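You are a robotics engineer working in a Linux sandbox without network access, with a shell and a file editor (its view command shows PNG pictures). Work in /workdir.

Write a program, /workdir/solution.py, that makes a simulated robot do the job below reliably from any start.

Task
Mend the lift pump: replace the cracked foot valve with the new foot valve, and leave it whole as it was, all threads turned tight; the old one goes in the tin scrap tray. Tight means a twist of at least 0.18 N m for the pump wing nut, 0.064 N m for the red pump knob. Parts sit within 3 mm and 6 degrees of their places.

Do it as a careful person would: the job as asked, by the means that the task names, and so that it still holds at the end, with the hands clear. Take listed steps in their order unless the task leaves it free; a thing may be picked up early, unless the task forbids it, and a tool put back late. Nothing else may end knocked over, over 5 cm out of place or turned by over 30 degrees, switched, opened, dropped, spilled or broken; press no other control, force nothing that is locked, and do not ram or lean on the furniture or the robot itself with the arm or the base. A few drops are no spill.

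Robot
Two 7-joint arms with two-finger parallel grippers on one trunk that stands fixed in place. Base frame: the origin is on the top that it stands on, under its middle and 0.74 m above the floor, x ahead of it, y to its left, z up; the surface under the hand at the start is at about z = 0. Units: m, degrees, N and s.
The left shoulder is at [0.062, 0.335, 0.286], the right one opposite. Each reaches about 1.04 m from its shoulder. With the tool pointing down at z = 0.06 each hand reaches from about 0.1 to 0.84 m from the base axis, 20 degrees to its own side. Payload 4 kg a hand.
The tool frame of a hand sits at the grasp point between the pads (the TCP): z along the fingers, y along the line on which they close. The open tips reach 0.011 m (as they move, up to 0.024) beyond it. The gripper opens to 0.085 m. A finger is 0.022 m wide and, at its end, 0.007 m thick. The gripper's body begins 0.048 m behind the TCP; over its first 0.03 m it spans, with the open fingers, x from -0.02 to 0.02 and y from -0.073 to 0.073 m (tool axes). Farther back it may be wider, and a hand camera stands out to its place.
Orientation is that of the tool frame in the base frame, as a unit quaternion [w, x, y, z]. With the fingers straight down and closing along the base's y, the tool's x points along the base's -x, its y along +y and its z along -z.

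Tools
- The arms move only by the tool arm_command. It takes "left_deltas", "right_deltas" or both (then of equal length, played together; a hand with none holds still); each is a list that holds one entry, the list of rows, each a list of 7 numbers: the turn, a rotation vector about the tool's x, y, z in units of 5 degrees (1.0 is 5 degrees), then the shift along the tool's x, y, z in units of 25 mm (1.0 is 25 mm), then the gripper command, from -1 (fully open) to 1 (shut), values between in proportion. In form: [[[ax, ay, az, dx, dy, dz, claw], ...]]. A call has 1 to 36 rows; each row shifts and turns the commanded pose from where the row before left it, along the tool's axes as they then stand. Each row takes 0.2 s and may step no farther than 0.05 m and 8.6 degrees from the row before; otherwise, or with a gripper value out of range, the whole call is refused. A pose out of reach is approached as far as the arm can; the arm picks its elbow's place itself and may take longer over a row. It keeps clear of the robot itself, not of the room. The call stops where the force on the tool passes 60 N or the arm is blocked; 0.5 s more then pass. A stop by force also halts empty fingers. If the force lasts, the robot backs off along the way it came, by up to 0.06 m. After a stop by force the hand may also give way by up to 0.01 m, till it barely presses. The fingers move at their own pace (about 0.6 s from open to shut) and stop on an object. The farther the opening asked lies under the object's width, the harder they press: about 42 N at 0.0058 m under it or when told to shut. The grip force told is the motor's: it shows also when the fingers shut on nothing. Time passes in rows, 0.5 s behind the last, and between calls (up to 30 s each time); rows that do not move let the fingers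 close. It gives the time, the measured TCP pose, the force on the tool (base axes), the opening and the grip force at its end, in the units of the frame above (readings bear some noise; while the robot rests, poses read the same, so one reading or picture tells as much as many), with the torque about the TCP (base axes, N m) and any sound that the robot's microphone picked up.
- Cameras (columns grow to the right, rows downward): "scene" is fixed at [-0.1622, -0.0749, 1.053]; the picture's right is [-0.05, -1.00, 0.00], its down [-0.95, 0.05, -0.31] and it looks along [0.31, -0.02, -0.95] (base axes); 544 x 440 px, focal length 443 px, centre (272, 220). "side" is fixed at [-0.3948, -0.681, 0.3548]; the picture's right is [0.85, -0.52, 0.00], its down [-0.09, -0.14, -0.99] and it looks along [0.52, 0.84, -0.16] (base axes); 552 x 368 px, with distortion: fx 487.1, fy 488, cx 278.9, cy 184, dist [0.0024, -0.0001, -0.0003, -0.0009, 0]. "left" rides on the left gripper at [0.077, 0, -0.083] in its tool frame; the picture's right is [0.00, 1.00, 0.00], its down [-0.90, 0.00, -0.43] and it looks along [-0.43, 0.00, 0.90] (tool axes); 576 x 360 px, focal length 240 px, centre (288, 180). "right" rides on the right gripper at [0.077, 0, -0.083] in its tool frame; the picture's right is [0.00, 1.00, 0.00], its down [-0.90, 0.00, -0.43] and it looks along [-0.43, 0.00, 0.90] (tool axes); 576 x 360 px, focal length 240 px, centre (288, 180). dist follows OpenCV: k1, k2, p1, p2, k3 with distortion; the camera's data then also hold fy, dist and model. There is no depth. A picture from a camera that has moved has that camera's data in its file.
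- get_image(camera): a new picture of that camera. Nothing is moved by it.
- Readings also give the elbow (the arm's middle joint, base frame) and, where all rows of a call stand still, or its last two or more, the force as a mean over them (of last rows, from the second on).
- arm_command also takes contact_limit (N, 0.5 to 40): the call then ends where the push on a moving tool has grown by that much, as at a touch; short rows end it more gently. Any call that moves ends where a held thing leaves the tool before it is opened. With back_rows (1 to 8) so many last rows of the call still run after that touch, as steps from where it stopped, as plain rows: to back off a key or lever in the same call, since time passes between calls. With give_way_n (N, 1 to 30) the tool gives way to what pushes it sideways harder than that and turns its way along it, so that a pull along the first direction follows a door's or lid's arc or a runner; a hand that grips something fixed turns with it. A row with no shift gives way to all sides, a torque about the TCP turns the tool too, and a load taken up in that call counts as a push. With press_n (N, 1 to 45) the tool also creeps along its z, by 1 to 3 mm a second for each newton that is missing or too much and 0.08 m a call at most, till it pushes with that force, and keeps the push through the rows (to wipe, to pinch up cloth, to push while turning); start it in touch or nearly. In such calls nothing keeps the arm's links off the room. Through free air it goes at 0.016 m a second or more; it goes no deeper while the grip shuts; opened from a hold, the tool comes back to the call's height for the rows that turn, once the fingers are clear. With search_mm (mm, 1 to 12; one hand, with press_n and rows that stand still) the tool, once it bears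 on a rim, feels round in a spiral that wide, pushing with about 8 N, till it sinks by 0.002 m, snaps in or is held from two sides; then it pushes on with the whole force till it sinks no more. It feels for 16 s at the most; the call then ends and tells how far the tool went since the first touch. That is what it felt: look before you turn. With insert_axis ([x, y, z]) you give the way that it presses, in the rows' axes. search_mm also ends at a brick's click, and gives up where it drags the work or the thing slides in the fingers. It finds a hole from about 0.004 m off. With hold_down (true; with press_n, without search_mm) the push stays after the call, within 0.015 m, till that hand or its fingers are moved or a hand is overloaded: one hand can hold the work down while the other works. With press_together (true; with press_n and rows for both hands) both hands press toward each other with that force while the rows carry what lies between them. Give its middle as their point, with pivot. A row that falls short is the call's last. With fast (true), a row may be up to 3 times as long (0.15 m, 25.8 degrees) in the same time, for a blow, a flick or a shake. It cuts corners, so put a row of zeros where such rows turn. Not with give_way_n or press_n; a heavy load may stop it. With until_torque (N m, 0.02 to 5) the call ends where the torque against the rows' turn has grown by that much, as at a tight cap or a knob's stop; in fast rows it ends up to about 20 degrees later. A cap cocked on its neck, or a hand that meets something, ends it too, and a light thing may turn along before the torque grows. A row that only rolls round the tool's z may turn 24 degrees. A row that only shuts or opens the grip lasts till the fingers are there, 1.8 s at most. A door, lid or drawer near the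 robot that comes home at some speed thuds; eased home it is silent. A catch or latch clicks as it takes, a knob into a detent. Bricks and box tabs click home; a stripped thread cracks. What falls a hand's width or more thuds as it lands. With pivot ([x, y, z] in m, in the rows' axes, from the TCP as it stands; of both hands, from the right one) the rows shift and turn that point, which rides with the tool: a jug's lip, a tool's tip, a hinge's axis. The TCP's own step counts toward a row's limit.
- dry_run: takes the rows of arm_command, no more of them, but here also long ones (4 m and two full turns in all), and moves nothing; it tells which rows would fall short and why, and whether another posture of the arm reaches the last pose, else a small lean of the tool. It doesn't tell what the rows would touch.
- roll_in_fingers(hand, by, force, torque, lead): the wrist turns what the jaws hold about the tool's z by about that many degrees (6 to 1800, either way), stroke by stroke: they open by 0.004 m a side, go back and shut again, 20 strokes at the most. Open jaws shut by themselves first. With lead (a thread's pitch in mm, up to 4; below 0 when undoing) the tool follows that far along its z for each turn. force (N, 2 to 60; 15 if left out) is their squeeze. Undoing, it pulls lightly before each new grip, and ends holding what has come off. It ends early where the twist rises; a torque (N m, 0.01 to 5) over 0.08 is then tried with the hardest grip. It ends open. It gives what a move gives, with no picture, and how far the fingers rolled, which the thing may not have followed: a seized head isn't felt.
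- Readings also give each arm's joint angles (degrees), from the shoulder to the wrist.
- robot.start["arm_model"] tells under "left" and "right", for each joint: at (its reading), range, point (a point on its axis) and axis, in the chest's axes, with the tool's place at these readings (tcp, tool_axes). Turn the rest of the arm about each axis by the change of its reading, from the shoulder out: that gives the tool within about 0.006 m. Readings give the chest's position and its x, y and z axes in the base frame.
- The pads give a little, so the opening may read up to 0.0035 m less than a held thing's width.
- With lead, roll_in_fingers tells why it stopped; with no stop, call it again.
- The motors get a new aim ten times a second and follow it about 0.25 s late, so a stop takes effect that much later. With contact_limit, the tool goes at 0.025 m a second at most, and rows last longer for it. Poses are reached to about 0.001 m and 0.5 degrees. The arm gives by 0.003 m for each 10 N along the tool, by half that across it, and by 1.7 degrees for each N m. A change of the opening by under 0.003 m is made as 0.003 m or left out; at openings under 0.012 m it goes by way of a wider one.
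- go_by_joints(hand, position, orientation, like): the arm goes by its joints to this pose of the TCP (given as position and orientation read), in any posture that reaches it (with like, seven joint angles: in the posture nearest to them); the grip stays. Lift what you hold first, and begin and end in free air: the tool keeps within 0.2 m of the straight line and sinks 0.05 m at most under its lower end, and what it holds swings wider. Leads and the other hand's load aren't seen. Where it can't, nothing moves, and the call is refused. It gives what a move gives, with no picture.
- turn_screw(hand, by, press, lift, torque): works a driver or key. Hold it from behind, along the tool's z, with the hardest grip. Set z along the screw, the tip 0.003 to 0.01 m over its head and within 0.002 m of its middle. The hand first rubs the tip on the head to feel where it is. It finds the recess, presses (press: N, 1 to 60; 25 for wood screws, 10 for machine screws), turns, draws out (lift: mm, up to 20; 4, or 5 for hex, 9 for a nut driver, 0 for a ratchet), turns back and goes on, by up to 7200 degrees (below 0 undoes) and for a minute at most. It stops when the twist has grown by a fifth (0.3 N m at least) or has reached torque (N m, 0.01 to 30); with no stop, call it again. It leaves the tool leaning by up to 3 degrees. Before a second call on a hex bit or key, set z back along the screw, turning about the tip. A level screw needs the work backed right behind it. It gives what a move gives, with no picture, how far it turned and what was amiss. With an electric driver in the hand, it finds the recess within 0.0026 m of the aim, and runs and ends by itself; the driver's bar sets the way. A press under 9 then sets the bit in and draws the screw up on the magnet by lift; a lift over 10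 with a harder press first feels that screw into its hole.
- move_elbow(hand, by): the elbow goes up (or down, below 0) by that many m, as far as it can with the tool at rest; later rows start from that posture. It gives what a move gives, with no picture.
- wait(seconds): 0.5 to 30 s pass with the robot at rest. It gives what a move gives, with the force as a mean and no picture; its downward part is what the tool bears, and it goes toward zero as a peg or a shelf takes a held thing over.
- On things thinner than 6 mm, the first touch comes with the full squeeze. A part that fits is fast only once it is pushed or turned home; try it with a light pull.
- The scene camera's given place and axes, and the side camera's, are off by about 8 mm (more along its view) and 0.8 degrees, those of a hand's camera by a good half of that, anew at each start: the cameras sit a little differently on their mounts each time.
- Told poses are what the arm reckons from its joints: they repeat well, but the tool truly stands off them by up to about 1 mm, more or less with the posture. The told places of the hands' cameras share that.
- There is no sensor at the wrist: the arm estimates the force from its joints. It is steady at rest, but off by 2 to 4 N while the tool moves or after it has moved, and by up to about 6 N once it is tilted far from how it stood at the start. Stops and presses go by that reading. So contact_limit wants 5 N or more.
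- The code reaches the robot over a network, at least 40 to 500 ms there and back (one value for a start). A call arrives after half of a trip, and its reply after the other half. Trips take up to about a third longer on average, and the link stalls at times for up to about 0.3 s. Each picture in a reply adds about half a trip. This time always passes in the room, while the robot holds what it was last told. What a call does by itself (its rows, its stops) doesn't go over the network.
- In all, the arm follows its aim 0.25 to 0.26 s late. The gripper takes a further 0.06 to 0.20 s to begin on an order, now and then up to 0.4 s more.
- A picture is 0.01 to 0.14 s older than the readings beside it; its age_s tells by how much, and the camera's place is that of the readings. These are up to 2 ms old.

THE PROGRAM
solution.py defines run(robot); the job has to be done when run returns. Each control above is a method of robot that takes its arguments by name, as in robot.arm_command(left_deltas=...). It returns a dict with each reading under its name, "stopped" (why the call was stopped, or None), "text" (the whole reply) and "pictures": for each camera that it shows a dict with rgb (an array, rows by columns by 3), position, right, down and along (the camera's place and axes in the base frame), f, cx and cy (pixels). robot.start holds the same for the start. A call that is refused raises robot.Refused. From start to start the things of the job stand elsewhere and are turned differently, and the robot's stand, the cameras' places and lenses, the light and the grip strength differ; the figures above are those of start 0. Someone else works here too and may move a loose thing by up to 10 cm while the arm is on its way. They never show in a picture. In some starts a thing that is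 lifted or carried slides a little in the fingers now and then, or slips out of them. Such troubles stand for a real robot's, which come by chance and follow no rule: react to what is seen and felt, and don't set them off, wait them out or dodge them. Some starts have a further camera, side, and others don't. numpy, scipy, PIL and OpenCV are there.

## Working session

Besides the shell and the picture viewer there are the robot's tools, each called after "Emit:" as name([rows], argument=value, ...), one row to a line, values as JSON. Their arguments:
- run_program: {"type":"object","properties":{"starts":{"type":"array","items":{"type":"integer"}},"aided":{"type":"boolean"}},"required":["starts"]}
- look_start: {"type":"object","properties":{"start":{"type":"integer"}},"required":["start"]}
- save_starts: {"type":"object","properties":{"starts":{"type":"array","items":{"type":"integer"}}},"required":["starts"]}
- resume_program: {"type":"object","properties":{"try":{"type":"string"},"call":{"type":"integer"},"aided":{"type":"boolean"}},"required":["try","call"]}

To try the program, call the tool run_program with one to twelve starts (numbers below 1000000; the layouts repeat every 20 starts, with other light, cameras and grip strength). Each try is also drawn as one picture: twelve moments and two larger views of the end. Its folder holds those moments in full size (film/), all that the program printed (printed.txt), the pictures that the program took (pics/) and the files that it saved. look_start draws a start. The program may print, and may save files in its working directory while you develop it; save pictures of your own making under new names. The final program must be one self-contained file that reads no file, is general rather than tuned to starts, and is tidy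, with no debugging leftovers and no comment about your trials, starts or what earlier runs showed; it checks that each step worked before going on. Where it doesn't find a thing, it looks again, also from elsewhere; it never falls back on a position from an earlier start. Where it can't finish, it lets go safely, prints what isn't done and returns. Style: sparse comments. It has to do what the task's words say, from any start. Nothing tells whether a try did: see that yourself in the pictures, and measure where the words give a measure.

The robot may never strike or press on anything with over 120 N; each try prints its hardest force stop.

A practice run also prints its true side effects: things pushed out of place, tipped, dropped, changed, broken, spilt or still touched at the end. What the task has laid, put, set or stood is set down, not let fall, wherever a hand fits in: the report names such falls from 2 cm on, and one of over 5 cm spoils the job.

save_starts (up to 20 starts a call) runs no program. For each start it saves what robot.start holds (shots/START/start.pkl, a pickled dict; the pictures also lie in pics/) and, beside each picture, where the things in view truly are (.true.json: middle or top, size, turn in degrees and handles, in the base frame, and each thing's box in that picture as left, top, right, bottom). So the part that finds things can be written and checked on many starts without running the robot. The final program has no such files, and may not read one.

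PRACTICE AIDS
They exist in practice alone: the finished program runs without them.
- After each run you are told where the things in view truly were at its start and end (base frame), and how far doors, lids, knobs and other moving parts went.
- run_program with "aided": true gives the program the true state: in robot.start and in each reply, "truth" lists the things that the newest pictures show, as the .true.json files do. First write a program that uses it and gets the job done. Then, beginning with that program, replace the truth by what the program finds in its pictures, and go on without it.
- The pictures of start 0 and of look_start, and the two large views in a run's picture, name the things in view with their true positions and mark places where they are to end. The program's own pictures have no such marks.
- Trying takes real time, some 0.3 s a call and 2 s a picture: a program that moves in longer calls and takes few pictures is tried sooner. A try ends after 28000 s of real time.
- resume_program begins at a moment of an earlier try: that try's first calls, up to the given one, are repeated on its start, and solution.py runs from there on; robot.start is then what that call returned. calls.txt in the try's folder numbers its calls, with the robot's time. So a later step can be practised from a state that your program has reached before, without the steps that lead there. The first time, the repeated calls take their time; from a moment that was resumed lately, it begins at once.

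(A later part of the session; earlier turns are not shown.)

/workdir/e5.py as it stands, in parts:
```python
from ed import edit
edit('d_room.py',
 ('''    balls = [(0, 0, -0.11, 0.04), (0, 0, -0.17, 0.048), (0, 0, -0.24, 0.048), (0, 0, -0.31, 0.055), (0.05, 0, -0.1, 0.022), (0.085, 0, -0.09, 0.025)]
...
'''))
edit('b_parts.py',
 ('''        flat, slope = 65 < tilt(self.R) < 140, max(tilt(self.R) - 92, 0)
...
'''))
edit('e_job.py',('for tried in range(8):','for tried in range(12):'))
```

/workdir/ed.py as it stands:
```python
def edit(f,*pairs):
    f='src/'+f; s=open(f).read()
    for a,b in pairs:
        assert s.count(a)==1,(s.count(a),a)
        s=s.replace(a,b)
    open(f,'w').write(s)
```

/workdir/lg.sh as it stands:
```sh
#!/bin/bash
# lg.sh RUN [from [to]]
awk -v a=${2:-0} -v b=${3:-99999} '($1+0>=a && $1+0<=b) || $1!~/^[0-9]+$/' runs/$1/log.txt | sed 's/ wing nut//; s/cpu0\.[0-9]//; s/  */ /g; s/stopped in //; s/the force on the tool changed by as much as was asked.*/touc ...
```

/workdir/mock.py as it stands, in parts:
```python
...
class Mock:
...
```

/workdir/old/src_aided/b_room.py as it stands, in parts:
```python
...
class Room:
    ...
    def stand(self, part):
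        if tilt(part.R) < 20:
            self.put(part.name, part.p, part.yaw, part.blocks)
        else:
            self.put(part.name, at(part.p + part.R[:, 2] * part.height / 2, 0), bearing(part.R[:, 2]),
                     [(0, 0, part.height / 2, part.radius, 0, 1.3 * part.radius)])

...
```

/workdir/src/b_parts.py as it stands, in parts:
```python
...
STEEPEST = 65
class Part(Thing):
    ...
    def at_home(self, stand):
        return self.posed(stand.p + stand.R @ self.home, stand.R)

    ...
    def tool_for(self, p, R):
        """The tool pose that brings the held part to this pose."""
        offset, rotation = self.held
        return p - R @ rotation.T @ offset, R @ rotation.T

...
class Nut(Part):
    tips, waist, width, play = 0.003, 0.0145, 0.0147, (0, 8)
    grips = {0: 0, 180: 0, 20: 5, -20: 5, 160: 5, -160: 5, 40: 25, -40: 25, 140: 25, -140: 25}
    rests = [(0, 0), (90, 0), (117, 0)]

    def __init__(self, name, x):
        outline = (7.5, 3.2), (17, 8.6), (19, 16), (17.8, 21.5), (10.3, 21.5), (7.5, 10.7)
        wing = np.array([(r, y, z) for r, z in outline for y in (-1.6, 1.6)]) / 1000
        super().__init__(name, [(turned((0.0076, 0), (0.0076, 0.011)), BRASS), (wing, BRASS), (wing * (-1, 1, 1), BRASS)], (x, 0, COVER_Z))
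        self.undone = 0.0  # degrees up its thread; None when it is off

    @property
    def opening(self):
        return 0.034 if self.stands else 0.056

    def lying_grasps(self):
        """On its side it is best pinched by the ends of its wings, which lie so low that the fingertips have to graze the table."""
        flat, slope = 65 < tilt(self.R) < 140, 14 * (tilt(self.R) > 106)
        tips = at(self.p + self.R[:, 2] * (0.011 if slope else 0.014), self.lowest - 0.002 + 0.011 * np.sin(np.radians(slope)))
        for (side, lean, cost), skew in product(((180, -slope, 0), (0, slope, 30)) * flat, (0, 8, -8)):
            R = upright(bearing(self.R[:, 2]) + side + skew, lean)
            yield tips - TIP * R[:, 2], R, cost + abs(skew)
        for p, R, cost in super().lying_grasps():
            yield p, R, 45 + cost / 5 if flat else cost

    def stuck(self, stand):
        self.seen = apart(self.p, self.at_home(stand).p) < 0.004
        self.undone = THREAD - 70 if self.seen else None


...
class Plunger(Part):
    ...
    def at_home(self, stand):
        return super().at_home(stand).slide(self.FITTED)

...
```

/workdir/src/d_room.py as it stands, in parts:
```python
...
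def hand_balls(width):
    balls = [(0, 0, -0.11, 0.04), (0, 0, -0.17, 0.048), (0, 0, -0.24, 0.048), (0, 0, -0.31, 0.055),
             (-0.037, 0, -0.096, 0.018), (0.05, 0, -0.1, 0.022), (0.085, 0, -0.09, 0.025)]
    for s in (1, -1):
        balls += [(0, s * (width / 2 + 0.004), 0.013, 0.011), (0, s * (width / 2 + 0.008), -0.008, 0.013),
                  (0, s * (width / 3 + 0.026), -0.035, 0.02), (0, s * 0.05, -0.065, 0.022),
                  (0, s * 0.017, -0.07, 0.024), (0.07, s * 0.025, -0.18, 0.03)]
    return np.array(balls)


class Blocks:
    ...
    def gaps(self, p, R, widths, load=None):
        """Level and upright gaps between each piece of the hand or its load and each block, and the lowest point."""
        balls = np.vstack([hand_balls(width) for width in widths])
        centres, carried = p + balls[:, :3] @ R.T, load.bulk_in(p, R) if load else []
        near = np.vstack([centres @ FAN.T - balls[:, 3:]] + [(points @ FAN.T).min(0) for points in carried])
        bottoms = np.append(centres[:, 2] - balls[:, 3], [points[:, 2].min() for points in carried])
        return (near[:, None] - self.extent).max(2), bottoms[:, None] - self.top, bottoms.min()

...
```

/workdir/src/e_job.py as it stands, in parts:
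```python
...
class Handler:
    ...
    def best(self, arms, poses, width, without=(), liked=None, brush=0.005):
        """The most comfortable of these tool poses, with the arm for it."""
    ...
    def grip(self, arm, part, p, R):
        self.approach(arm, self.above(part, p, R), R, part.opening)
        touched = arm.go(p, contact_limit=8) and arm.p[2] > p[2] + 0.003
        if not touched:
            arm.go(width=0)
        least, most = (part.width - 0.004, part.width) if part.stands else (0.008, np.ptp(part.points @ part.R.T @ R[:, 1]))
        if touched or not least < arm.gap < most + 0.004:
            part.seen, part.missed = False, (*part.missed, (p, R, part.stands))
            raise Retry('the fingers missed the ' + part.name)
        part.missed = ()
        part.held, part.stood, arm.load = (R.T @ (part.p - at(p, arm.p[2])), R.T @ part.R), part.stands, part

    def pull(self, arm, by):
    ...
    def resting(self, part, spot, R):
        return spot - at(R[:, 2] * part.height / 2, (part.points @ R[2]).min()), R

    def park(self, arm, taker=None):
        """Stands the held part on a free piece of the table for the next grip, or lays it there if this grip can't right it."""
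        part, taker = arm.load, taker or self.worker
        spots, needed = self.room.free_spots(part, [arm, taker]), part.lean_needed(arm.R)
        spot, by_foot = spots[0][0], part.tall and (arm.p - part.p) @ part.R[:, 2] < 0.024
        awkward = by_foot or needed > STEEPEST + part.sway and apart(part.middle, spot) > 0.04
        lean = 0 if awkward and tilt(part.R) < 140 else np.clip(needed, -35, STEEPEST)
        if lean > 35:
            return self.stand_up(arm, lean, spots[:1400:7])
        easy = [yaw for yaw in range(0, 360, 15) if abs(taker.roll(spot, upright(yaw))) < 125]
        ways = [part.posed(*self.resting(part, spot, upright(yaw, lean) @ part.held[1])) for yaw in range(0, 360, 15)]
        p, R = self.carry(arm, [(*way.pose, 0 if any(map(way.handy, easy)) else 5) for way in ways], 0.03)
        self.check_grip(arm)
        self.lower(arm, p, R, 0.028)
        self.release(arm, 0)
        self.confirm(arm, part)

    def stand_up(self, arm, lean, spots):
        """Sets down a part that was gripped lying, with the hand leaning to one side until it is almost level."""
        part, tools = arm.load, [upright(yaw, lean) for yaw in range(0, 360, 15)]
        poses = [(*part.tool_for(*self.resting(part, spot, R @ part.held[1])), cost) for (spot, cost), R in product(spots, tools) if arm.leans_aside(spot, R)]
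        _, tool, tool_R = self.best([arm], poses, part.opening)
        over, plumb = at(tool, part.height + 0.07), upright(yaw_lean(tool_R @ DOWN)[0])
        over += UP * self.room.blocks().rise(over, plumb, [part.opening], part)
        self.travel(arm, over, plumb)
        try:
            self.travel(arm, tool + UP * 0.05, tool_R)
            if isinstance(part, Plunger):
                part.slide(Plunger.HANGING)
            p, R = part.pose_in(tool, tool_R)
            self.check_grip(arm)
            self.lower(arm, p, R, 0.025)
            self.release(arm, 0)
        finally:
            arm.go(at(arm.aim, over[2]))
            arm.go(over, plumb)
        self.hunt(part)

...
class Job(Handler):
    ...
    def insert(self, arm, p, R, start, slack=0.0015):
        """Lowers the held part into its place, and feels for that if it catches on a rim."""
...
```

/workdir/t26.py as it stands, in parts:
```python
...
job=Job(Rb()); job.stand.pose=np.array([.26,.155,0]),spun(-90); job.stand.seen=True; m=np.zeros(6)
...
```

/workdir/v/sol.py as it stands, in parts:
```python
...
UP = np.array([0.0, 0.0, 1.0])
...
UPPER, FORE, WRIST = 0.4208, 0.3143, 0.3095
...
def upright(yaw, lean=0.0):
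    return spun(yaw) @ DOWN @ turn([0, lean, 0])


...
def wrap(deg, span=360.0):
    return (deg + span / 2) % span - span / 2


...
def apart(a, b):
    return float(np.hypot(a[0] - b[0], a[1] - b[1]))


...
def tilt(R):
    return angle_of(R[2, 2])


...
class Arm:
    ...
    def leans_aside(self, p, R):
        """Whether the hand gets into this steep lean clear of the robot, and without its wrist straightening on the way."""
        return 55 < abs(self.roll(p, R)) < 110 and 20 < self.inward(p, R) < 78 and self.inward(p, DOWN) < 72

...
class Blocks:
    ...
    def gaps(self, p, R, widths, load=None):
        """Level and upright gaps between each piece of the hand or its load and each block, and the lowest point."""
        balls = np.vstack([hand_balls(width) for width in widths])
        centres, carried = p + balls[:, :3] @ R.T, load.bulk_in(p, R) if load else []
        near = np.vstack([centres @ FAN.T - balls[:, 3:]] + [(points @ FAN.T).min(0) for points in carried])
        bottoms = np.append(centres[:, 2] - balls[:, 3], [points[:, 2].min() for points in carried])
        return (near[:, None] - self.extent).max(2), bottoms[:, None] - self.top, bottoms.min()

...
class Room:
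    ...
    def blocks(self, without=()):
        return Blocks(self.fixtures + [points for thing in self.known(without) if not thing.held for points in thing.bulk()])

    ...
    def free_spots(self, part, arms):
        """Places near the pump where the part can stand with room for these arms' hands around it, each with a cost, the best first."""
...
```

```bash
cd /workdir && export OMP_NUM_THREADS=1 OPENBLAS_NUM_THREADS=1 && cp -r src old/src_055 && cat hook_nut.py && cat nl.sh && cat t51.py && cat t56.py && cat hook_drop.py
```

```text
def nut_trials(self):
    self.attempt(self.survey)
    rng = np.random.default_rng(int(abs(self.tray.p[0]) * 1e7) + NUT_SEED)
    nut = self.nuts[0]
    arm = self.unscrew(nut)
    for k in range(NUT_N):
        try:
            spot = self.room.free_spots(nut, [arm])[rng.integers(60)][0]
            R = upright(bearing(spot - arm.shoulder) + 180 + rng.uniform(-90, 90))
            self.travel(arm, at(spot, 0.09) + UP * self.room.blocks().rise(at(spot, 0.09), R, [0.085]), R)
            goal = R @ turn([rng.choice([-1, 1]) * rng.uniform(25, 35), rng.uniform(-10, 10), 0])
            if self.room.blocks().clearance(arm.aim, goal, 0.04) > 0.01:
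                arm.go(R=goal)
            arm.load, nut.held, nut.seen = None, None, False
            arm.go(width=0.04)
            arm.go(R=R)
            log('TOPPLED', k)
        except Retry as e:
            log('TOPPLED by itself', e)
        self.recover()
        t0 = SPY.t
        try:
            arm = self.attempt(self.fetch, nut)
        except Failed as e:
            log('TRIAL FAILED', e)
            return
        log('TRIAL', k, 'took %.0f s' % (SPY.t - t0))
    self.park(arm)
NUT_N, NUT_SEED = 6, 1
Job.run = nut_trials
#!/bin/bash
W=170 ./lg.sh $1 | grep -E "TOPPLED|TRIAL|examine|grip|lower|stop:|RAISED|stand_up|MOVED|release" | grep -vE "start_thread|fasten|release|row 1 .*touch" | awk '/TOPPLED/{f=1} f' | sed 's/first //; s/ERR \[[^]]*\]//; s/dy[-0-9.]*//; s/cpu.*//; s/  */ /g' | grep -vE "examine 1.0.* t0 .true y[-0-9]* t0"
"""stand-up feasibility: for each layout, part, arm and lean"""
import mock, numpy as np, types
S=mock.S
for n in range(20):
    m=mock.Mock(n); job=S.Job(m); out=[]
    for a,b in((job.stand,m.stand),(job.tray,m.tray),(job.leaflet,m.leaf)): a.pose,a.seen=b.pose,True
    job.worker=min(job.arms,key=lambda arm:abs(S.apart(job.stand.p,arm.shoulder)-.45)-.03*arm.sign)
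    job.new.p,job.new.seen=m.O[5].p,True
    for part in(*job.nuts,job.plunger,job.barrel):
        part.p=job.room.free_spots(part,[job.worker])[0][0]; part.R=job.stand.R; part.seen=True
    for part in(job.barrel,job.plunger,job.nuts[0]):
        keep=part.pose
        for arm in sorted(job.arms,key=lambda a:a is not job.worker):
            R=S.upright(0,65); part.held=(R.T@(-S.UP*part.waist+S.TIP*R[:,2]*.6),R.T); arm.load=part
            spots=job.room.free_spots(part,[arm,job.worker])[:1400:7]
            tools=[S.upright(y,65) for y in range(0,360,15)]
            poses=[(*part.tool_for(*job.resting(part,spot,R@part.held[1])),c) for spot,c in spots for R in tools if arm.leans_aside(spot,R)]
            try:
                _,p,R=job.best([arm],poses,part.opening); c=next(c for q,Q,c in poses if q is p)
                out.append('%s%s f%.0f c%.0f'%(part.name[0],arm.side[0],1000*job.room.blocks().clearance(p,R,part.opening),c-spots[0][1]))
            except S.Failed: out.append(part.name[0]+arm.side[0]+' NONE')
            part.held=arm.load=None
    print(n,' | '.join(out))
from dv import *
import sys
np.set_printoptions(precision=3,suppress=True)
for run in sys.argv[1:]:
    try: S=load(run)
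    except FileNotFoundError: print('no shots',run); continue
    for n,s in S.items():
        if s['tag'].startswith('check_grip'):
            job,v=job_at(s); arm=job.active
            if tilt(arm.R@DOWN)<50: continue
            p=arm.p-UP*.05; B=job.room.blocks(); level,above,low=B.gaps(p,arm.R,[arm.gap]); G=np.maximum(level,above)
            out=[]
            for i in np.argsort(G.min(1))[:3]:
                j=G[i].argmin(); out.append('ball %s f%.0f top%.3f'%(hand_balls(arm.gap)[i][:3],G[i,j]*1000,B.top[j]))
            pl=next((o for o in s['truth'] if 'plunger' in o['name']),{})
            print(run,n,arm.side[0],arm.p,'wrist',p-WRIST*arm.R[:,2],'j',np.round(arm.joints).astype(int),'|',' ; '.join(out),pl.get('yaw'))
_travel = Job.travel
def travel(self, arm, p, R, width=None):
    part = arm.load
    if part and not hasattr(self, 'plan'):
        self.rng = np.random.default_rng(int(abs(self.tray.p[0]) * 1e7))
        self.plan = {name: self.rng.integers(2) for name in ('barrel', self.rng.choice(['plunger', 'plunger', 'new valve', 'cracked valve', 'first wing nut']))}
    if part and part.name in self.plan:
        self.plan[part.name] -= 1
        if self.plan[part.name] < 0:
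            del self.plan[part.name]
            stops = self.room.route(arm, p, R, arm.width)
            k = self.rng.integers(len(stops))
            arm.follow(stops[:k + 1])
            arm.load, part.held, part.seen = None, None, False
            arm.go(width=min(arm.gap + 0.02, OPEN))
            log('TOPPLED', part.name, np.round(part.p * 1000), k, len(stops))
            raise Retry('test drop ' + part.name)
    return _travel(self, arm, p, R, width)
Job.travel = travel

def spin_down(self, nut):
    nut.undone = 0
    return True
Job.spin_down, Job.push_wing = spin_down, lambda self, nut: True
```

```bash
cd /workdir && export OMP_NUM_THREADS=1 OPENBLAS_NUM_THREADS=1 && cat > /tmp/e.py <<'EOF'
import sys; sys.path.insert(0,'/workdir')
from ed import edit
edit('b_parts.py',
 ("    grips = {0: 0, 180: 0, 20: 5, -20: 5, 160: 5, -160: 5, 40: 25, -40: 25, 140: 25, -140: 25}\n",
  "    grips = {side + skew: cost for side in (0, 180) for skew, cost in ((0, 0), (20, 5), (-20, 5), (40, 25), (-40, 25), (90, 30))}\n"),
 ("        return 0.034 if self.stands else 0.056\n","        return 0.056 if self.undone is None else 0.034\n"))
edit('e_job.py',
 ("""        least, most = (part.width - 0.004, part.width) if part.stands else (0.008, np.ptp(part.points @ part.R.T @ R[:, 1]))
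        if touched or not least < arm.gap < most + 0.004:
""","""        square = part.stands and abs(arm.gap - part.width) < 0.004
        if touched or not (square if part.stands and part.tall else 0.008 < arm.gap < np.ptp(part.points @ part.R.T @ R[:, 1]) + 0.004):
"""),
 ("R.T @ part.R), part.stands, part\n","R.T @ part.R), square, part\n"),
 ("        lean = 0 if awkward and tilt(part.R) < 140 else np.clip(needed, -35, STEEPEST)\n",
  "        lean = np.clip(wrap(needed - 90, 180), -35, 35) if awkward and tilt(part.R) < 140 else np.clip(needed, -35, STEEPEST)\n"),
 ("@ part.held[1])), cost) for (spot, cost), R in product","@ part.held[1])), cost / 4) for (spot, cost), R in product"))
edit('d_room.py',("(0, 0, -0.31, 0.055)","(0, 0, -0.31, 0.08)"))
EOF
python3 /tmp/e.py && python3 build.py final && cat ed.py && head -40 mock.py && time python3 t51.py
```

```text
def edit(f,*pairs):
    f='src/'+f; s=open(f).read()
    for a,b in pairs:
        assert s.count(a)==1,(s.count(a),a)
        s=s.replace(a,b)
    open(f,'w').write(s)
import sys, json, pickle, numpy as np, io, contextlib, time, traceback, types, cv2
from scipy.spatial.transform import Rotation as Rot
S=types.ModuleType('S'); exec(compile(''.join(open('src/%s.py'%n).read() for n in('a_base','b_parts','c_eyes','d_room','e_job')),'v/sol.py','exec'),S.__dict__)
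open('v/sol.py','w').write(''.join(open('src/%s.py'%n).read() for n in('a_base','b_parts','c_eyes','d_room','e_job')))
def layout(s):
    T={}
    for cam in ('scene','side','left','right'):
        for o in json.load(open('shots/%d/pics/000_%s.true.json'%(s,cam)))['things']:
            T.setdefault(o['name'],o); o.setdefault('centre',o.get('top'))
    return T
COL=[(50,105,70),(125,45,40),(170,125,45),(22,22,22),(130,123,108),(70,68,64),(215,210,190)]
class Refused(Exception): pass
class Mock:
    Refused=Refused
    def __init__(s,n,trouble=''):
        s.start=pickle.load(open('shots/%d/start.pkl'%(n%20),'rb')); L=layout(n%20); s.t=0; s.notes=[]; s.pics=s.calls=0; s.rng=np.random.default_rng(n); s.trouble=trouble; s.ev=[]
        s.A={k:dict(p=np.array(s.start[k+'_position']),R=S.DOWN.copy(),w=.085,gap=.085,hold=None,F=np.zeros(3)) for k in('left','right')}
        s.stand,s.tray,s.leaf=S.Stand(),S.Tray(),S.Leaflet()
        for t,nm in((s.stand,'pump cover'),(s.tray,'tin scrap tray'),(s.leaf,'leaflet')): t.pose=S.at(L[nm]['centre'],0),S.spun(L[nm]['yaw'])
        s.O=[t.at_home(s.stand) for t in(S.Nut('n1',.056),S.Nut('n2',-.056),S.Plunger(),S.Barrel(),S.Valve('old',S.BLACK),S.Valve('new',S.BRASS))]
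        s.O[5].p=S.at(L['new foot valve']['centre'],0); s.mount={k:s.rng.normal(0,1,6)*[.003,.003,.008,.3,.3,.3] for k in('scene','left','right')}
        s.grips=0; s.drop=s.rng.integers(1,13) if 'd' in trouble else 0; s.move=s.rng.integers(5,12) if 'm' in trouble else -1; s.fuse=None
        s.start.update(s.rep())
    def chosen(s,h):
        if {'barrel':'B','plunger':'P'}.get(h.name,'-') not in s.trouble or getattr(s,'did',0): return False
        s.did=1; return True
    def note(s,t):
        if not any(n.split(' t')[0]==t for n in s.notes): s.notes.append(t+' t%.0f'%s.t)
    def rep(s,why=None):
        r=dict(stopped=why,time_s=s.t,text=''); s.calls+=1
        for k,a in s.A.items():
            x,y,z,w=Rot.from_matrix(a['R']).as_quat(); sg=1 if k=='right' else -1
            j7=S.wrap(180+sg*(S.yaw_lean(a['R']@S.DOWN)[0]-S.bearing(a['p']-np.array([.062,-.335*sg,0]))))
            r.update({k+'_position':list(a['p']),k+'_orientation':[w,x,y,z],k+'_wrist_force':list(a['F']),k+'_finger_gap':a['gap'],k+'_joint angles':[0]*6+[j7],k+'_elbow':[0,0,1]})
        return r
    def reach(s,k):
        a=s.A[k]; d=np.linalg.norm(a['p']-.3095*a['R'][:,2]-np.array([.062,.335 if k=='left' else -.335,.286]))
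        if not .243<d<.73: s.note('reach %s'%k)
    def hit(s,k):
        a=s.A[k]; tip=a['p']+a['R'][:,2]*.024
0 bl f15 c4 | br f7 c0 | pl f53 c0 | pr f40 c0 | fl f5 c12 | fr f3 c8
1 br f14 c0 | bl f11 c6 | pr f22 c9 | pl f30 c0 | fr f-5 c10 | fl f3 c3
2 br f12 c9 | bl f3 c11 | pr f4 c2 | pl f32 c0 | fr f3 c12 | fl f6 c9
3 bl f24 c1 | br f16 c0 | pl f36 c0 | pr f51 c0 | fl f12 c2 | fr f-2 c15
4 br f3 c0 | bl f8 c0 | pr f34 c1 | pl f14 c2 | fr f3 c3 | fl f5 c5
5 br f6 c0 | bl f2 c17 | pr f18 c7 | pl f26 c0 | fr f-2 c7 | fl NONE
6 br f7 c0 | bl f6 c0 | pr f44 c1 | pl f37 c0 | fr f3 c5 | fl f3 c14
7 bl f35 c2 | br f13 c8 | pl f60 c2 | pr f37 c0 | fl f8 c0 | fr f4 c8
8 br f21 c2 | bl f27 c2 | pr f51 c0 | pl f13 c0 | fr f2 c9 | fl f5 c16
9 br f15 c0 | bl f5 c9 | pr f34 c9 | pl f36 c0 | fr f10 c49 | fl f5 c0
10 br f10 c12 | bl f10 c13 | pr f27 c0 | pl f37 c0 | fr f-4 c1 | fl f-5 c4
11 br f5 c16 | bl f5 c12 | pr f41 c0 | pl f18 c0 | fr f3 c10 | fl f-3 c4
12 br f41 c4 | bl f10 c7 | pr f17 c3 | pl f36 c0 | fr f-0 c5 | fl f1 c1
13 br f-4 c0 | bl f2 c10 | pr f10 c0 | pl f4 c0 | fr f-3 c55 | fl f-2 c4
14 br f26 c3 | bl f19 c8 | pr f24 c0 | pl f36 c0 | fr f5 c10 | fl f6 c9
15 br f4 c3 | bl f-1 c0 | pr f23 c0 | pl f3 c0 | fr f-4 c10 | fl f-2 c5
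16 br f27 c3 | bl f8 c5 | pr f50 c7 | pl f27 c0 | fr f3 c9 | fl f-3 c31
17 br f40 c2 | bl f8 c6 | pr f33 c3 | pl f37 c0 | fr f16 c3 | fl f-4 c2
18 br f-0 c6 | bl f10 c0 | pr f53 c0 | pl f14 c1 | fr f4 c68 | fl f5 c6
19 br f27 c1 | bl f9 c0 | pr f53 c7 | pl f37 c0 | fr f14 c2 | fl f6 c2
real	1m12.894s
user	1m10.219s
sys	0m0.199s
```

```bash
cd /workdir && export OMP_NUM_THREADS=1 OPENBLAS_NUM_THREADS=1 && cat > /tmp/e.py <<'EOF'
import sys; sys.path.insert(0,'/workdir')
from ed import edit
edit('d_room.py',("(0, 0, -0.31, 0.08)","(0, 0, -0.31, 0.062)"),
 ("        balls = np.vstack([hand_balls(width) for width in widths])\n",
  "        forearm = (*(R[2] * 0.12 - UP * WRIST), 0.09)\n        balls = np.vstack([forearm] + [hand_balls(width) for width in widths])\n"))
EOF
python3 /tmp/e.py && python3 build.py final && time python3 t51.py; ls runs | tail -20
```

```text
0 bl f15 c4 | br f7 c0 | pl f56 c0 | pr f30 c0 | fl f6 c3 | fr f3 c8
1 br f21 c1 | bl f11 c6 | pr f22 c9 | pl f30 c0 | fr f-2 c18 | fl f3 c3
2 br f12 c9 | bl f11 c12 | pr f22 c2 | pl f32 c0 | fr f3 c12 | fl f6 c9
3 bl f24 c1 | br f16 c0 | pl f36 c0 | pr f43 c0 | fl f12 c2 | fr f-0 c1
4 br f3 c0 | bl f8 c0 | pr f34 c1 | pl f19 c0 | fr f3 c3 | fl f5 c5
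5 br f12 c0 | bl f2 c17 | pr f3 c4 | pl f26 c0 | fr f-2 c7 | fl NONE
6 br f18 c4 | bl f10 c0 | pr f44 c1 | pl f55 c0 | fr f3 c5 | fl f3 c14
7 bl f35 c2 | br f13 c8 | pl f60 c2 | pr f41 c0 | fl f8 c0 | fr f7 c3
8 br f36 c3 | bl f17 c2 | pr f51 c0 | pl f22 c0 | fr f2 c9 | fl f5 c16
9 br f15 c0 | bl f4 c0 | pr f5 c1 | pl f36 c0 | fr f-2 c5 | fl f5 c0
10 br f11 c6 | bl f1 c0 | pr f27 c0 | pl f55 c0 | fr f11 c14 | fl f-5 c4
11 br f4 c16 | bl f4 c7 | pr f41 c0 | pl f36 c0 | fr f3 c10 | fl f-3 c4
12 br f10 c0 | bl f12 c5 | pr f14 c0 | pl f36 c0 | fr f-0 c5 | fl f1 c1
13 br f4 c3 | bl f2 c10 | pr f10 c0 | pl f22 c0 | fr f-3 c55 | fl f4 c9
14 br f32 c3 | bl f19 c8 | pr f42 c0 | pl f36 c0 | fr f5 c10 | fl f6 c9
15 br f7 c0 | bl f-1 c0 | pr f23 c0 | pl f21 c0 | fr f-4 c10 | fl f-2 c5
16 br f33 c3 | bl f8 c5 | pr f50 c7 | pl f27 c0 | fr f2 c9 | fl f-3 c31
17 br f40 c2 | bl f8 c6 | pr f33 c3 | pl f42 c0 | fr f16 c3 | fl f-4 c2
18 br f0 c5 | bl f10 c0 | pr f56 c0 | pl f32 c1 | fr f-5 c15 | fl f5 c6
19 br f33 c1 | bl f9 c0 | pr f54 c7 | pl f55 c0 | fr f14 c2 | fl f6 c2
049_start9
050_start1
050_start11
050_start13
050_start18
050_start19
050_start2
050_start3
050_start5
051_start13
052_start10
052_start13
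052_start2
052_start3
053_start2
054_start13
055_start10
055_start13
055_start2
055_start3
real	1m16.761s
user	1m10.098s
sys	0m0.226s
```

```bash
cd /workdir && export OMP_NUM_THREADS=1 OPENBLAS_NUM_THREADS=1 && cat > t57.py <<'EOF'
"""nut stand-up feasibility with the pump assembled"""
import mock, numpy as np, types
S=mock.S
np.set_printoptions(precision=3,suppress=True)
for n in range(20):
    m=mock.Mock(n); job=S.Job(m); out=[]
    for a,b in((job.stand,m.stand),(job.tray,m.tray),(job.leaflet,m.leaf)): a.pose,a.seen=b.pose,True
    job.worker=min(job.arms,key=lambda arm:abs(S.apart(job.stand.p,arm.shoulder)-.45)-.03*arm.sign)
    job.new.p,job.new.seen=m.O[5].p,True
    for part in(*job.nuts,job.plunger,job.barrel):
        h=part.at_home(job.stand); part.pose,part.shapes,part.seen=h.pose,h.shapes,True
    for part in(job.nuts[0],):
        part.undone=None
        for arm in sorted(job.arms,key=lambda a:a is not job.worker):
            R=S.upright(0,65); part.held=(R.T@(-S.UP*part.waist+S.TIP*R[:,2]*.6),R.T); arm.load=part
            spots=job.room.free_spots(part,[arm,job.worker])[:1400:7]
            tools=[S.upright(y,65) for y in range(0,360,15)]
            poses=[(*part.tool_for(*job.resting(part,spot,R@part.held[1])),c/4) for spot,c in spots for R in tools if arm.leans_aside(spot,R)]
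            try:
                _,p,R=job.best([arm],poses,part.opening); c=next(c for q,Q,c in poses if q is p)
                B=job.room.blocks(); level,above,low=B.gaps(p,R,[part.opening]); G=np.maximum(level,above); i=G.min(1).argmin()
                out.append('%s n%d f%.0f c%.0f ball%d top%.3f'%(arm.side[0],len(poses),1000*G.min(),4*c-spots[0][1],i,B.top[G[i].argmin()]))
            except S.Failed: out.append(arm.side[0]+' NONE n%d'%len(poses))
            part.held=arm.load=None
    print(n,' | '.join(out))
EOF
time python3 t57.py
```

```text
0 l n462 f14 c2 ball2 top0.030 | r n515 f17 c2 ball11 top0.015
1 r n493 f22 c10 ball2 top0.022 | l n525 f10 c1 ball11 top0.033
2 r n520 f11 c3 ball11 top0.015 | l n514 f10 c2 ball2 top0.142
3 l n512 f39 c1 ball17 top0.015 | r n568 f32 c3 ball2 top0.015
4 r n508 f39 c10 ball0 top0.142 | l n529 f42 c4 ball8 top0.033
5 r n505 f11 c8 ball2 top0.033 | l n533 f13 c54 ball0 top0.210
6 r n509 f36 c5 ball0 top0.153 | l n541 f37 c4 ball8 top0.033
7 l n527 f8 c0 ball11 top0.033 | r n535 f10 c1 ball16 top0.015
8 r n525 f28 c1 ball8 top0.015 | l n560 f35 c4 ball2 top0.022
9 r n518 f20 c2 ball11 top0.015 | l n556 f14 c1 ball2 top0.033
10 r n462 f13 c10 ball4 top0.142 | l n497 f5 c1 ball1 top0.022
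11 r n483 f19 c10 ball2 top0.033 | l n468 f7 c85 ball17 top0.024
12 r n479 f32 c9 ball1 top0.004 | l n558 f15 c1 ball2 top0.033
13 r n514 f10 c10 ball17 top0.033 | l n493 f0 c4 ball16 top0.015
14 r n447 f32 c3 ball2 top0.024 | l n505 f23 c0 ball8 top0.015
15 r n500 f28 c7 ball8 top0.015 | l n538 f32 c11 ball0 top0.750
16 r n544 f31 c8 ball0 top0.150 | l n591 f11 c2 ball5 top0.015
17 r n464 f8 c0 ball3 top0.066 | l n551 f27 c3 ball8 top0.033
18 r n519 f26 c10 ball2 top0.022 | l n545 f6 c3 ball11 top0.033
19 r n504 f22 c8 ball2 top0.022 | l n537 f27 c3 ball17 top0.015
real	0m25.734s
user	0m24.230s
sys	0m0.196s
```

```bash
cd /workdir && export OMP_NUM_THREADS=1 OPENBLAS_NUM_THREADS=1 && (timeout 570 python3 mock.py "range(10)" > /tmp/m1.txt 2>&1 & timeout 570 python3 mock.py "range(10,20)" > /tmp/m2.txt 2>&1; wait); cat /tmp/m1.txt /tmp/m2.txt | cut -c1-200; python3 build.py dev hook_nut.py
```

```text
0 OK t429 p40 c226 g10 30s   
1 OK t431 p40 c226 g10 30s   
2 OK t431 p40 c226 g10 30s   
3 OK t443 p43 c239 g11 34s   
4 OK t434 p40 c226 g10 29s   
5 OK t448 p43 c239 g11 31s   
6 OK t449 p43 c239 g11 33s   
7 OK t425 p40 c226 g10 31s   
8 OK t453 p43 c239 g11 34s   
9 OK t444 p43 c239 g11 32s   
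11 OK t454 p43 c239 g11 32s   
10 OK t418 p40 c226 g10 46s   
12 OK t449 p43 c239 g11 32s   
13 OK t455 p43 c239 g11 33s   
14 OK t444 p43 c239 g11 31s   
15 OK t453 p43 c239 g11 33s   
16 OK t450 p43 c239 g11 34s   
17 OK t434 p40 c226 g10 31s   
18 OK t426 p40 c226 g10 30s   
19 OK t430 p40 c226 g10 21s   
```

Emit:
run_program(starts=[2,13,5,17], aided=true)

```text
start 2: the program ran to its end; ended at 706 s after 474 calls; force stops 0; side effects: none; picture: runs/056_start2/film.png
truly, at the start (base frame, m): new foot valve middle [0.287, -0.381, 0.011], turned 31.0 degrees; pump barrel middle [0.19, 0.005, 0.075], turned -90.0 degrees; pump plunger middle [0.21, 0.005, 0.119], turned -90.0 degrees; white rod guide middle [0.21, 0.005, 0.123], turned -90.0 degrees; pump cover middle [0.21, 0.005, 0.142], turned -90.0 degrees; pump wing nut middle [0.21, 0.061, 0.153], turned -90.0 degrees; pump wing nut middle [0.21, -0.051, 0.153], turned -90.0 degrees; red pump knob middle [0.21, 0.005, 0.195], turned -90.0 degrees; tin scrap tray top [0.115, 0.208, 0.004], turned -97.0 degrees; leaflet middle [0.529, -0.124, 0.133], turned -94.0 degrees
truly, at the end (base frame, m): new foot valve middle [0.287, -0.381, 0.011], turned 31.0 degrees; pump barrel middle [0.19, 0.005, 0.075], turned -90.0 degrees; pump plunger middle [0.21, 0.005, 0.119], turned -90.0 degrees; white rod guide middle [0.21, 0.005, 0.123], turned -90.0 degrees; pump cover middle [0.21, 0.005, 0.142], turned -90.0 degrees; pump wing nut middle [0.21, 0.061, 0.153], turned -90.0 degrees; pump wing nut middle [0.329, 0.005, 0.011], turned -148.0 degrees; red pump knob middle [0.21, 0.005, 0.195], turned -90.0 degrees; tin scrap tray top [0.115, 0.208, 0.004], turned -97.0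 degrees; leaflet middle [0.529, -0.124, 0.133], turned -94.0 degrees; tin scrap tray middle [0.115, 0.208, 0.012], turned -97.0 degrees
Trying again: the first wing nut slipped out
Trying again: the fingers missed the first wing nut

start 13: the program ran to its end; ended at 973 s after 558 calls; force stops 0; side effects: none; picture: runs/056_start13/film.png
truly, at the start (base frame, m): new foot valve middle [0.243, -0.303, 0.011], turned 83.0 degrees; pump barrel middle [0.19, 0.055, 0.075], turned -90.0 degrees; pump plunger middle [0.21, 0.055, 0.119], turned -90.0 degrees; white rod guide middle [0.21, 0.055, 0.123], turned -90.0 degrees; pump cover middle [0.21, 0.055, 0.142], turned -90.0 degrees; pump wing nut middle [0.21, 0.111, 0.153], turned -90.0 degrees; pump wing nut middle [0.21, -0.001, 0.153], turned -90.0 degrees; red pump knob middle [0.21, 0.055, 0.195], turned -90.0 degrees; tin scrap tray top [0.255, 0.273, 0.004], turned -98.0 degrees; leaflet middle [0.512, -0.072, 0.133], turned -84.0 degrees; tin scrap tray middle [0.255, 0.273, 0.012], turned -98.0 degrees
truly, at the end (base frame, m): new foot valve middle [0.243, -0.303, 0.011], turned 83.0 degrees; pump barrel middle [0.19, 0.055, 0.075], turned -90.0 degrees; pump plunger middle [0.21, 0.055, 0.119], turned -90.0 degrees; white rod guide middle [0.21, 0.055, 0.123], turned -90.0 degrees; pump cover middle [0.209, 0.055, 0.142], turned -91.0 degrees; pump wing nut middle [0.21, 0.111, 0.153], turned -90.0 degrees; pump wing nut middle [0.33, 0.054, 0.011], turned 28.0 degrees; red pump knob middle [0.21, 0.055, 0.195], turned -90.0 degrees; tin scrap tray top [0.255, 0.273, 0.004], turned -98.0 degrees; leaflet middle [0.512, -0.072, 0.133], turned -84.0 degrees; tin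 scrap tray middle [0.255, 0.273, 0.012], turned -98.0 degrees
Trying again: the fingers missed the first wing nut

start 5: the program ran to its end; ended at 1002 s after 566 calls; force stops 0; side effects: none; picture: runs/056_start5/film.png
truly, at the start (base frame, m): new foot valve middle [0.063, -0.11, 0.011], turned -47.0 degrees; pump barrel middle [0.19, 0.005, 0.075], turned -90.0 degrees; pump plunger middle [0.21, 0.005, 0.119], turned -90.0 degrees; white rod guide middle [0.21, 0.005, 0.123], turned -90.0 degrees; pump cover middle [0.21, 0.005, 0.142], turned -90.0 degrees; pump wing nut middle [0.21, 0.061, 0.153], turned -90.0 degrees; pump wing nut middle [0.21, -0.051, 0.153], turned -90.0 degrees; red pump knob middle [0.21, 0.005, 0.195], turned -90.0 degrees; tin scrap tray top [0.16, 0.197, 0.004], turned -58.0 degrees; leaflet middle [0.505, 0.006, 0.133], turned -97.0 degrees; tin scrap tray middle [0.16, 0.197, 0.012], turned -58.0 degrees
truly, at the end (base frame, m): new foot valve middle [0.063, -0.11, 0.011], turned -47.0 degrees; pump barrel middle [0.19, 0.004, 0.075], turned -92.0 degrees; pump plunger middle [0.21, 0.004, 0.119], turned -94.0 degrees; white rod guide middle [0.21, 0.004, 0.123], turned -92.0 degrees; pump cover middle [0.211, 0.005, 0.142], turned -89.0 degrees; pump wing nut middle [0.21, 0.061, 0.153], turned -89.0 degrees; pump wing nut middle [0.33, 0.049, 0.011], turned 136.0 degrees; red pump knob middle [0.21, 0.005, 0.195], turned -94.0 degrees; tin scrap tray top [0.16, 0.197, 0.004], turned -58.0 degrees; leaflet middle [0.51, 0.005, 0.133], turned -98.0 degrees; tin scrap tray middle [0.16, 0.197, 0.012], turned -58.0 degrees
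Trying again: the first wing nut slipped out
Trying again: the first wing nut slipped out
Trying again: the way was blocked: stopped in row 10 (right hand): the arm was blocked (forearm on something outside); the commanded pose is now the measured one
Trying again: the way was blocked: stopped in row 10 (right hand): the arm was blocked (forearm on something outside); the commanded pose is now the measured one
Trying again: the way was blocked: stopped in row 10 (right hand): the arm was blocked (forearm on something outside); the commanded pose is now the measured one
Trying again: the way was blocked: stopped in row 10 (right hand): the arm was blocked (forearm on something outside); the commanded pose is now the measured one
Trying again: the fingers missed the first wing nut
Trying again: the fingers missed the first wing nut

start 17: the program ran to its end; ended at 702 s after 440 calls; force stops 0; side effects: none; picture: runs/056_start17/film.png
truly, at the start (base frame, m): new foot valve middle [0.344, -0.344, 0.011], turned 49.0 degrees; pump barrel middle [0.19, 0.105, 0.075], turned -90.0 degrees; pump plunger middle [0.21, 0.105, 0.119], turned -90.0 degrees; white rod guide middle [0.21, 0.105, 0.123], turned -90.0 degrees; pump cover middle [0.21, 0.105, 0.142], turned -90.0 degrees; pump wing nut middle [0.21, 0.161, 0.153], turned -90.0 degrees; pump wing nut middle [0.21, 0.049, 0.153], turned -90.0 degrees; red pump knob middle [0.21, 0.105, 0.195], turned -90.0 degrees; tin scrap tray top [0.227, 0.334, 0.004], turned -73.0 degrees; leaflet middle [0.586, 0.13, 0.133], turned -97.0 degrees; tin scrap tray middle [0.227, 0.334, 0.012], turned -73.0 degrees
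truly, at the end (base frame, m): new foot valve middle [0.344, -0.344, 0.011], turned 49.0 degrees; pump barrel middle [0.19, 0.105, 0.075], turned -90.0 degrees; pump plunger middle [0.21, 0.105, 0.119], turned -90.0 degrees; white rod guide middle [0.21, 0.105, 0.123], turned -90.0 degrees; pump cover middle [0.21, 0.105, 0.142], turned -90.0 degrees; pump wing nut middle [0.21, 0.161, 0.153], turned -90.0 degrees; pump wing nut middle [0.33, 0.105, 0.011], turned 180.0 degrees; red pump knob middle [0.21, 0.105, 0.195], turned -90.0 degrees; tin scrap tray top [0.227, 0.334, 0.004], turned -73.0 degrees; leaflet middle [0.586, 0.13, 0.133], turned -97.0 degrees; tin scrap tray middle [0.227, 0.334, 0.012], turned -73.0 degrees
Trying again: the first wing nut slipped out
Trying again: the first wing nut slipped out
Trying again: the first wing nut slipped out
Trying again: the fingers missed the first wing nut
```

```bash
cd /workdir; for r in 2 13 5 17; do echo == $r; ./nl.sh 056_start$r | grep -E "TRIAL|MOVED"; done; W=230 ./lg.sh 056_start5 | grep -n -B14 -A6 "forearm" | head -120
```

```text
== 2
92 159s TRIAL 0 took 69 s
153 245s TRIAL 1 took 76 s
178 280s TRIAL 2 took 30 s
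239 366s TRIAL 3 took 75 s
325 495s TRIAL 4 took 115 s
466 698s TRIAL 5 took 193 s
== 13
161 312s TRIAL 0 took 213 s
250 462s TRIAL 1 took 138 s
277 507s TRIAL 2 took 34 s
366 656s TRIAL 3 took 138 s
455 803s TRIAL 4 took 134 s
550 961s TRIAL 5 took 144 s
== 5
63 131s TRIAL 0 took 34 s
249 453s TRIAL 1 took 312 s
276 499s TRIAL 2 took 34 s
303 539s TRIAL 3 took 30 s
421 748s TRIAL 4 took 195 s
558 989s TRIAL 5 took 224 s
== 17
63 121s TRIAL 0 took 31 s
90 161s TRIAL 1 took 31 s
225 384s TRIAL 2 took 212 s
287 475s TRIAL 3 took 81 s
349 570s TRIAL 4 took 83 s
432 692s TRIAL 5 took 110 s
206-339 605s release first [338.2 45. 0. ] y-120 t0 ERR [ 7.2 -4. -26. ] dy-0.2 (true y60 t87) | r g56.6 F[ 0 -1 0] 
207-342 609s match 0.87 of 6 first
208-342 609s match -1.99 of 1 first
209-351 622s match 0.76 of 6 first
210-351 622s match 0.76 of 6 first
211-351 622s match 0.76 of 3 first
212-351 622s match 0.88 of 1 first
213-351 622s match 0.88 of 3 first
214-351 622s study 1.0 first [339.7 42.1 7.8] y-139 t91 ERR [-0.8 -0.3 0.6] dy-18.5 (true y60 t90) | r g85.0 F[0 0 0] cpu2.5
215-351 622s hunt first [339.7 42.1 7.8] y-139 t91 ERR [-0.8 -0.3 0.6] dy-18.5 (true y60 t90) | r g85.0 F[0 0 0] cpu2.7
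216-354 632s match 0.87 of 1 first
217-354 632s examine 1.0 first [339.3 42.9 7.8] y-137 t91 ERR [-1.3 0.3 0.6] dy-17.3 (true y60 t90) | r g56.6 F[1 0 0] 
218-357 639s grip first [339.3 42.9 7.8] y-137 t91 ERR [-1.3 0.3 0.6] dy-17.3 (true y60 t90) | r g37.4 F[ 1 -1 2] 
219-358 640s pull 1.0 first [339.3 42.9 16. ] y-137 t91 ERR [-1.2 0.3 8.8] dy-17.5 (true y60 t90) | r g37.4 F[ 1 -1 -1] 
220:363 653s stop: row 10 (right): the arm was blocked (forearm on something outside)
221:365 656s stand_up RAISED Retry the way was blocked: row 10 (right): the arm was blocked (forearm on something outside)
222:370 664s stop: row 10 (right): the arm was blocked (forearm on something outside)
223:372 667s stand_up RAISED Retry the way was blocked: row 10 (right): the arm was blocked (forearm on something outside)
224:372 667s recover RAISED Retry the way was blocked: row 10 (right): the arm was blocked (forearm on something outside)
225:377 674s stop: row 10 (right): the arm was blocked (forearm on something outside)
226:379 678s stand_up RAISED Retry the way was blocked: row 10 (right): the arm was blocked (forearm on something outside)
227:379 678s recover RAISED Retry the way was blocked: row 10 (right): the arm was blocked (forearm on something outside)
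228:384 685s stop: row 10 (right): the arm was blocked (forearm on something outside)
229:386 688s stand_up RAISED Retry the way was blocked: row 10 (right): the arm was blocked (forearm on something outside)
230:386 688s recover RAISED Retry the way was blocked: row 10 (right): the arm was blocked (forearm on something outside)
231-393 700s match 0.85 of 1 first
232-393 700s check_grip first [ 374.9 -411.2 53.8] y-2 t26 ERR [ 0.2 -0.9 1.6] dy-2.0 (true y-180 t25) | r g37.1 F[ 1 2 -3] 
233-395 703s stop: row 1 (right): touch
234-395 703s lower 0.0007 first [ 374.3 -411.3 4.1] y-3 t26 ERR [ -0.4 -0.9 -48. ] dy-2.5 (true y-180 t25) | r g15.2 F[ 2 2 -2] 
235-398 708s release first [ 374.3 -411.3 0. ] y-3 t0 ERR [ -1.7 3.7 -51. ] dy-2.5 (true y-180 t25) | r g56.2 F[ 2 2 -2] 
236-403 716s match 0.81 of 7 first
--
282-474 843s match -2.00 of 1 first
283-483 856s match 0.79 of 7 first
284-483 856s match 0.79 of 7 first
285-483 856s match 0.80 of 3 first
286-483 856s match 0.88 of 1 first
287-483 856s match 0.88 of 2 first
288-483 856s study 1.0 first [421.7 116.1 7.9] y-172 t92 ERR [-0.2 -0. 0.6] dy-18.7 (true y-153 t90) | r g85.0 F[ 0 0 -1] cpu2.6
289-483 856s hunt first [421.7 116.1 7.9] y-172 t92 ERR [-0.2 -0. 0.6] dy-18.7 (true y-153 t90) | r g85.0 F[ 0 0 -1] cpu3.2
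290-486 861s match 0.88 of 1 first
291-486 861s examine 1.0 first [422.9 116.3 7.9] y-171 t92 ERR [0.9 0.1 0.6] dy-17.9 (true y-153 t90) | r g56.6 F[ 1 0 -2] 
292-489 868s grip first [422.9 116.3 7.9] y-171 t92 ERR [0.9 0.1 0.6] dy-17.9 (true y-153 t90) | r g31.6 F[1 0 0] 
293-490 869s pull 1.0 first [422.2 116.2 15.8] y-170 t92 ERR [ 0.1 -0.1 8.5] dy-17.3 (true y-153 t90) | r g31.6 F[ 1 0 -2] 
294-497 887s match 0.71 of 1 first
295-497 887s check_grip first [ 382.2 -412.2 55. ] y-14 t47 ERR [ 0.3 -2.2 -0.6] dy10.5 (true y-25 t47) | r g31.6 F[ 2 3 -2] 
296:499 890s stop: row 1 (right): the arm was blocked (forearm on something outside)
297-499 890s lower 0.0016 first [ 382.9 -406.3 6.9] y-9 t48 ERR [ 0.9 3.5 -48.8] dy16.4 (true y-25 t47) | r g31.6 F[ 3 2 -2] 
298-501 893s stop: row 2 (right): the arm was blocked (hand on something outside)
299-502 895s release first [ 382.9 -406.3 0. ] y-9 t0 ERR [ 7.9 7.7 -52. ] dy16.4 (true y-25 t47) | r g56.6 F[ 3 1 -3] 
300-507 902s match 0.59 of 7 first
301-507 902s match -2.00 of 1 first
302-517 918s match 0.41 of 6 first
```

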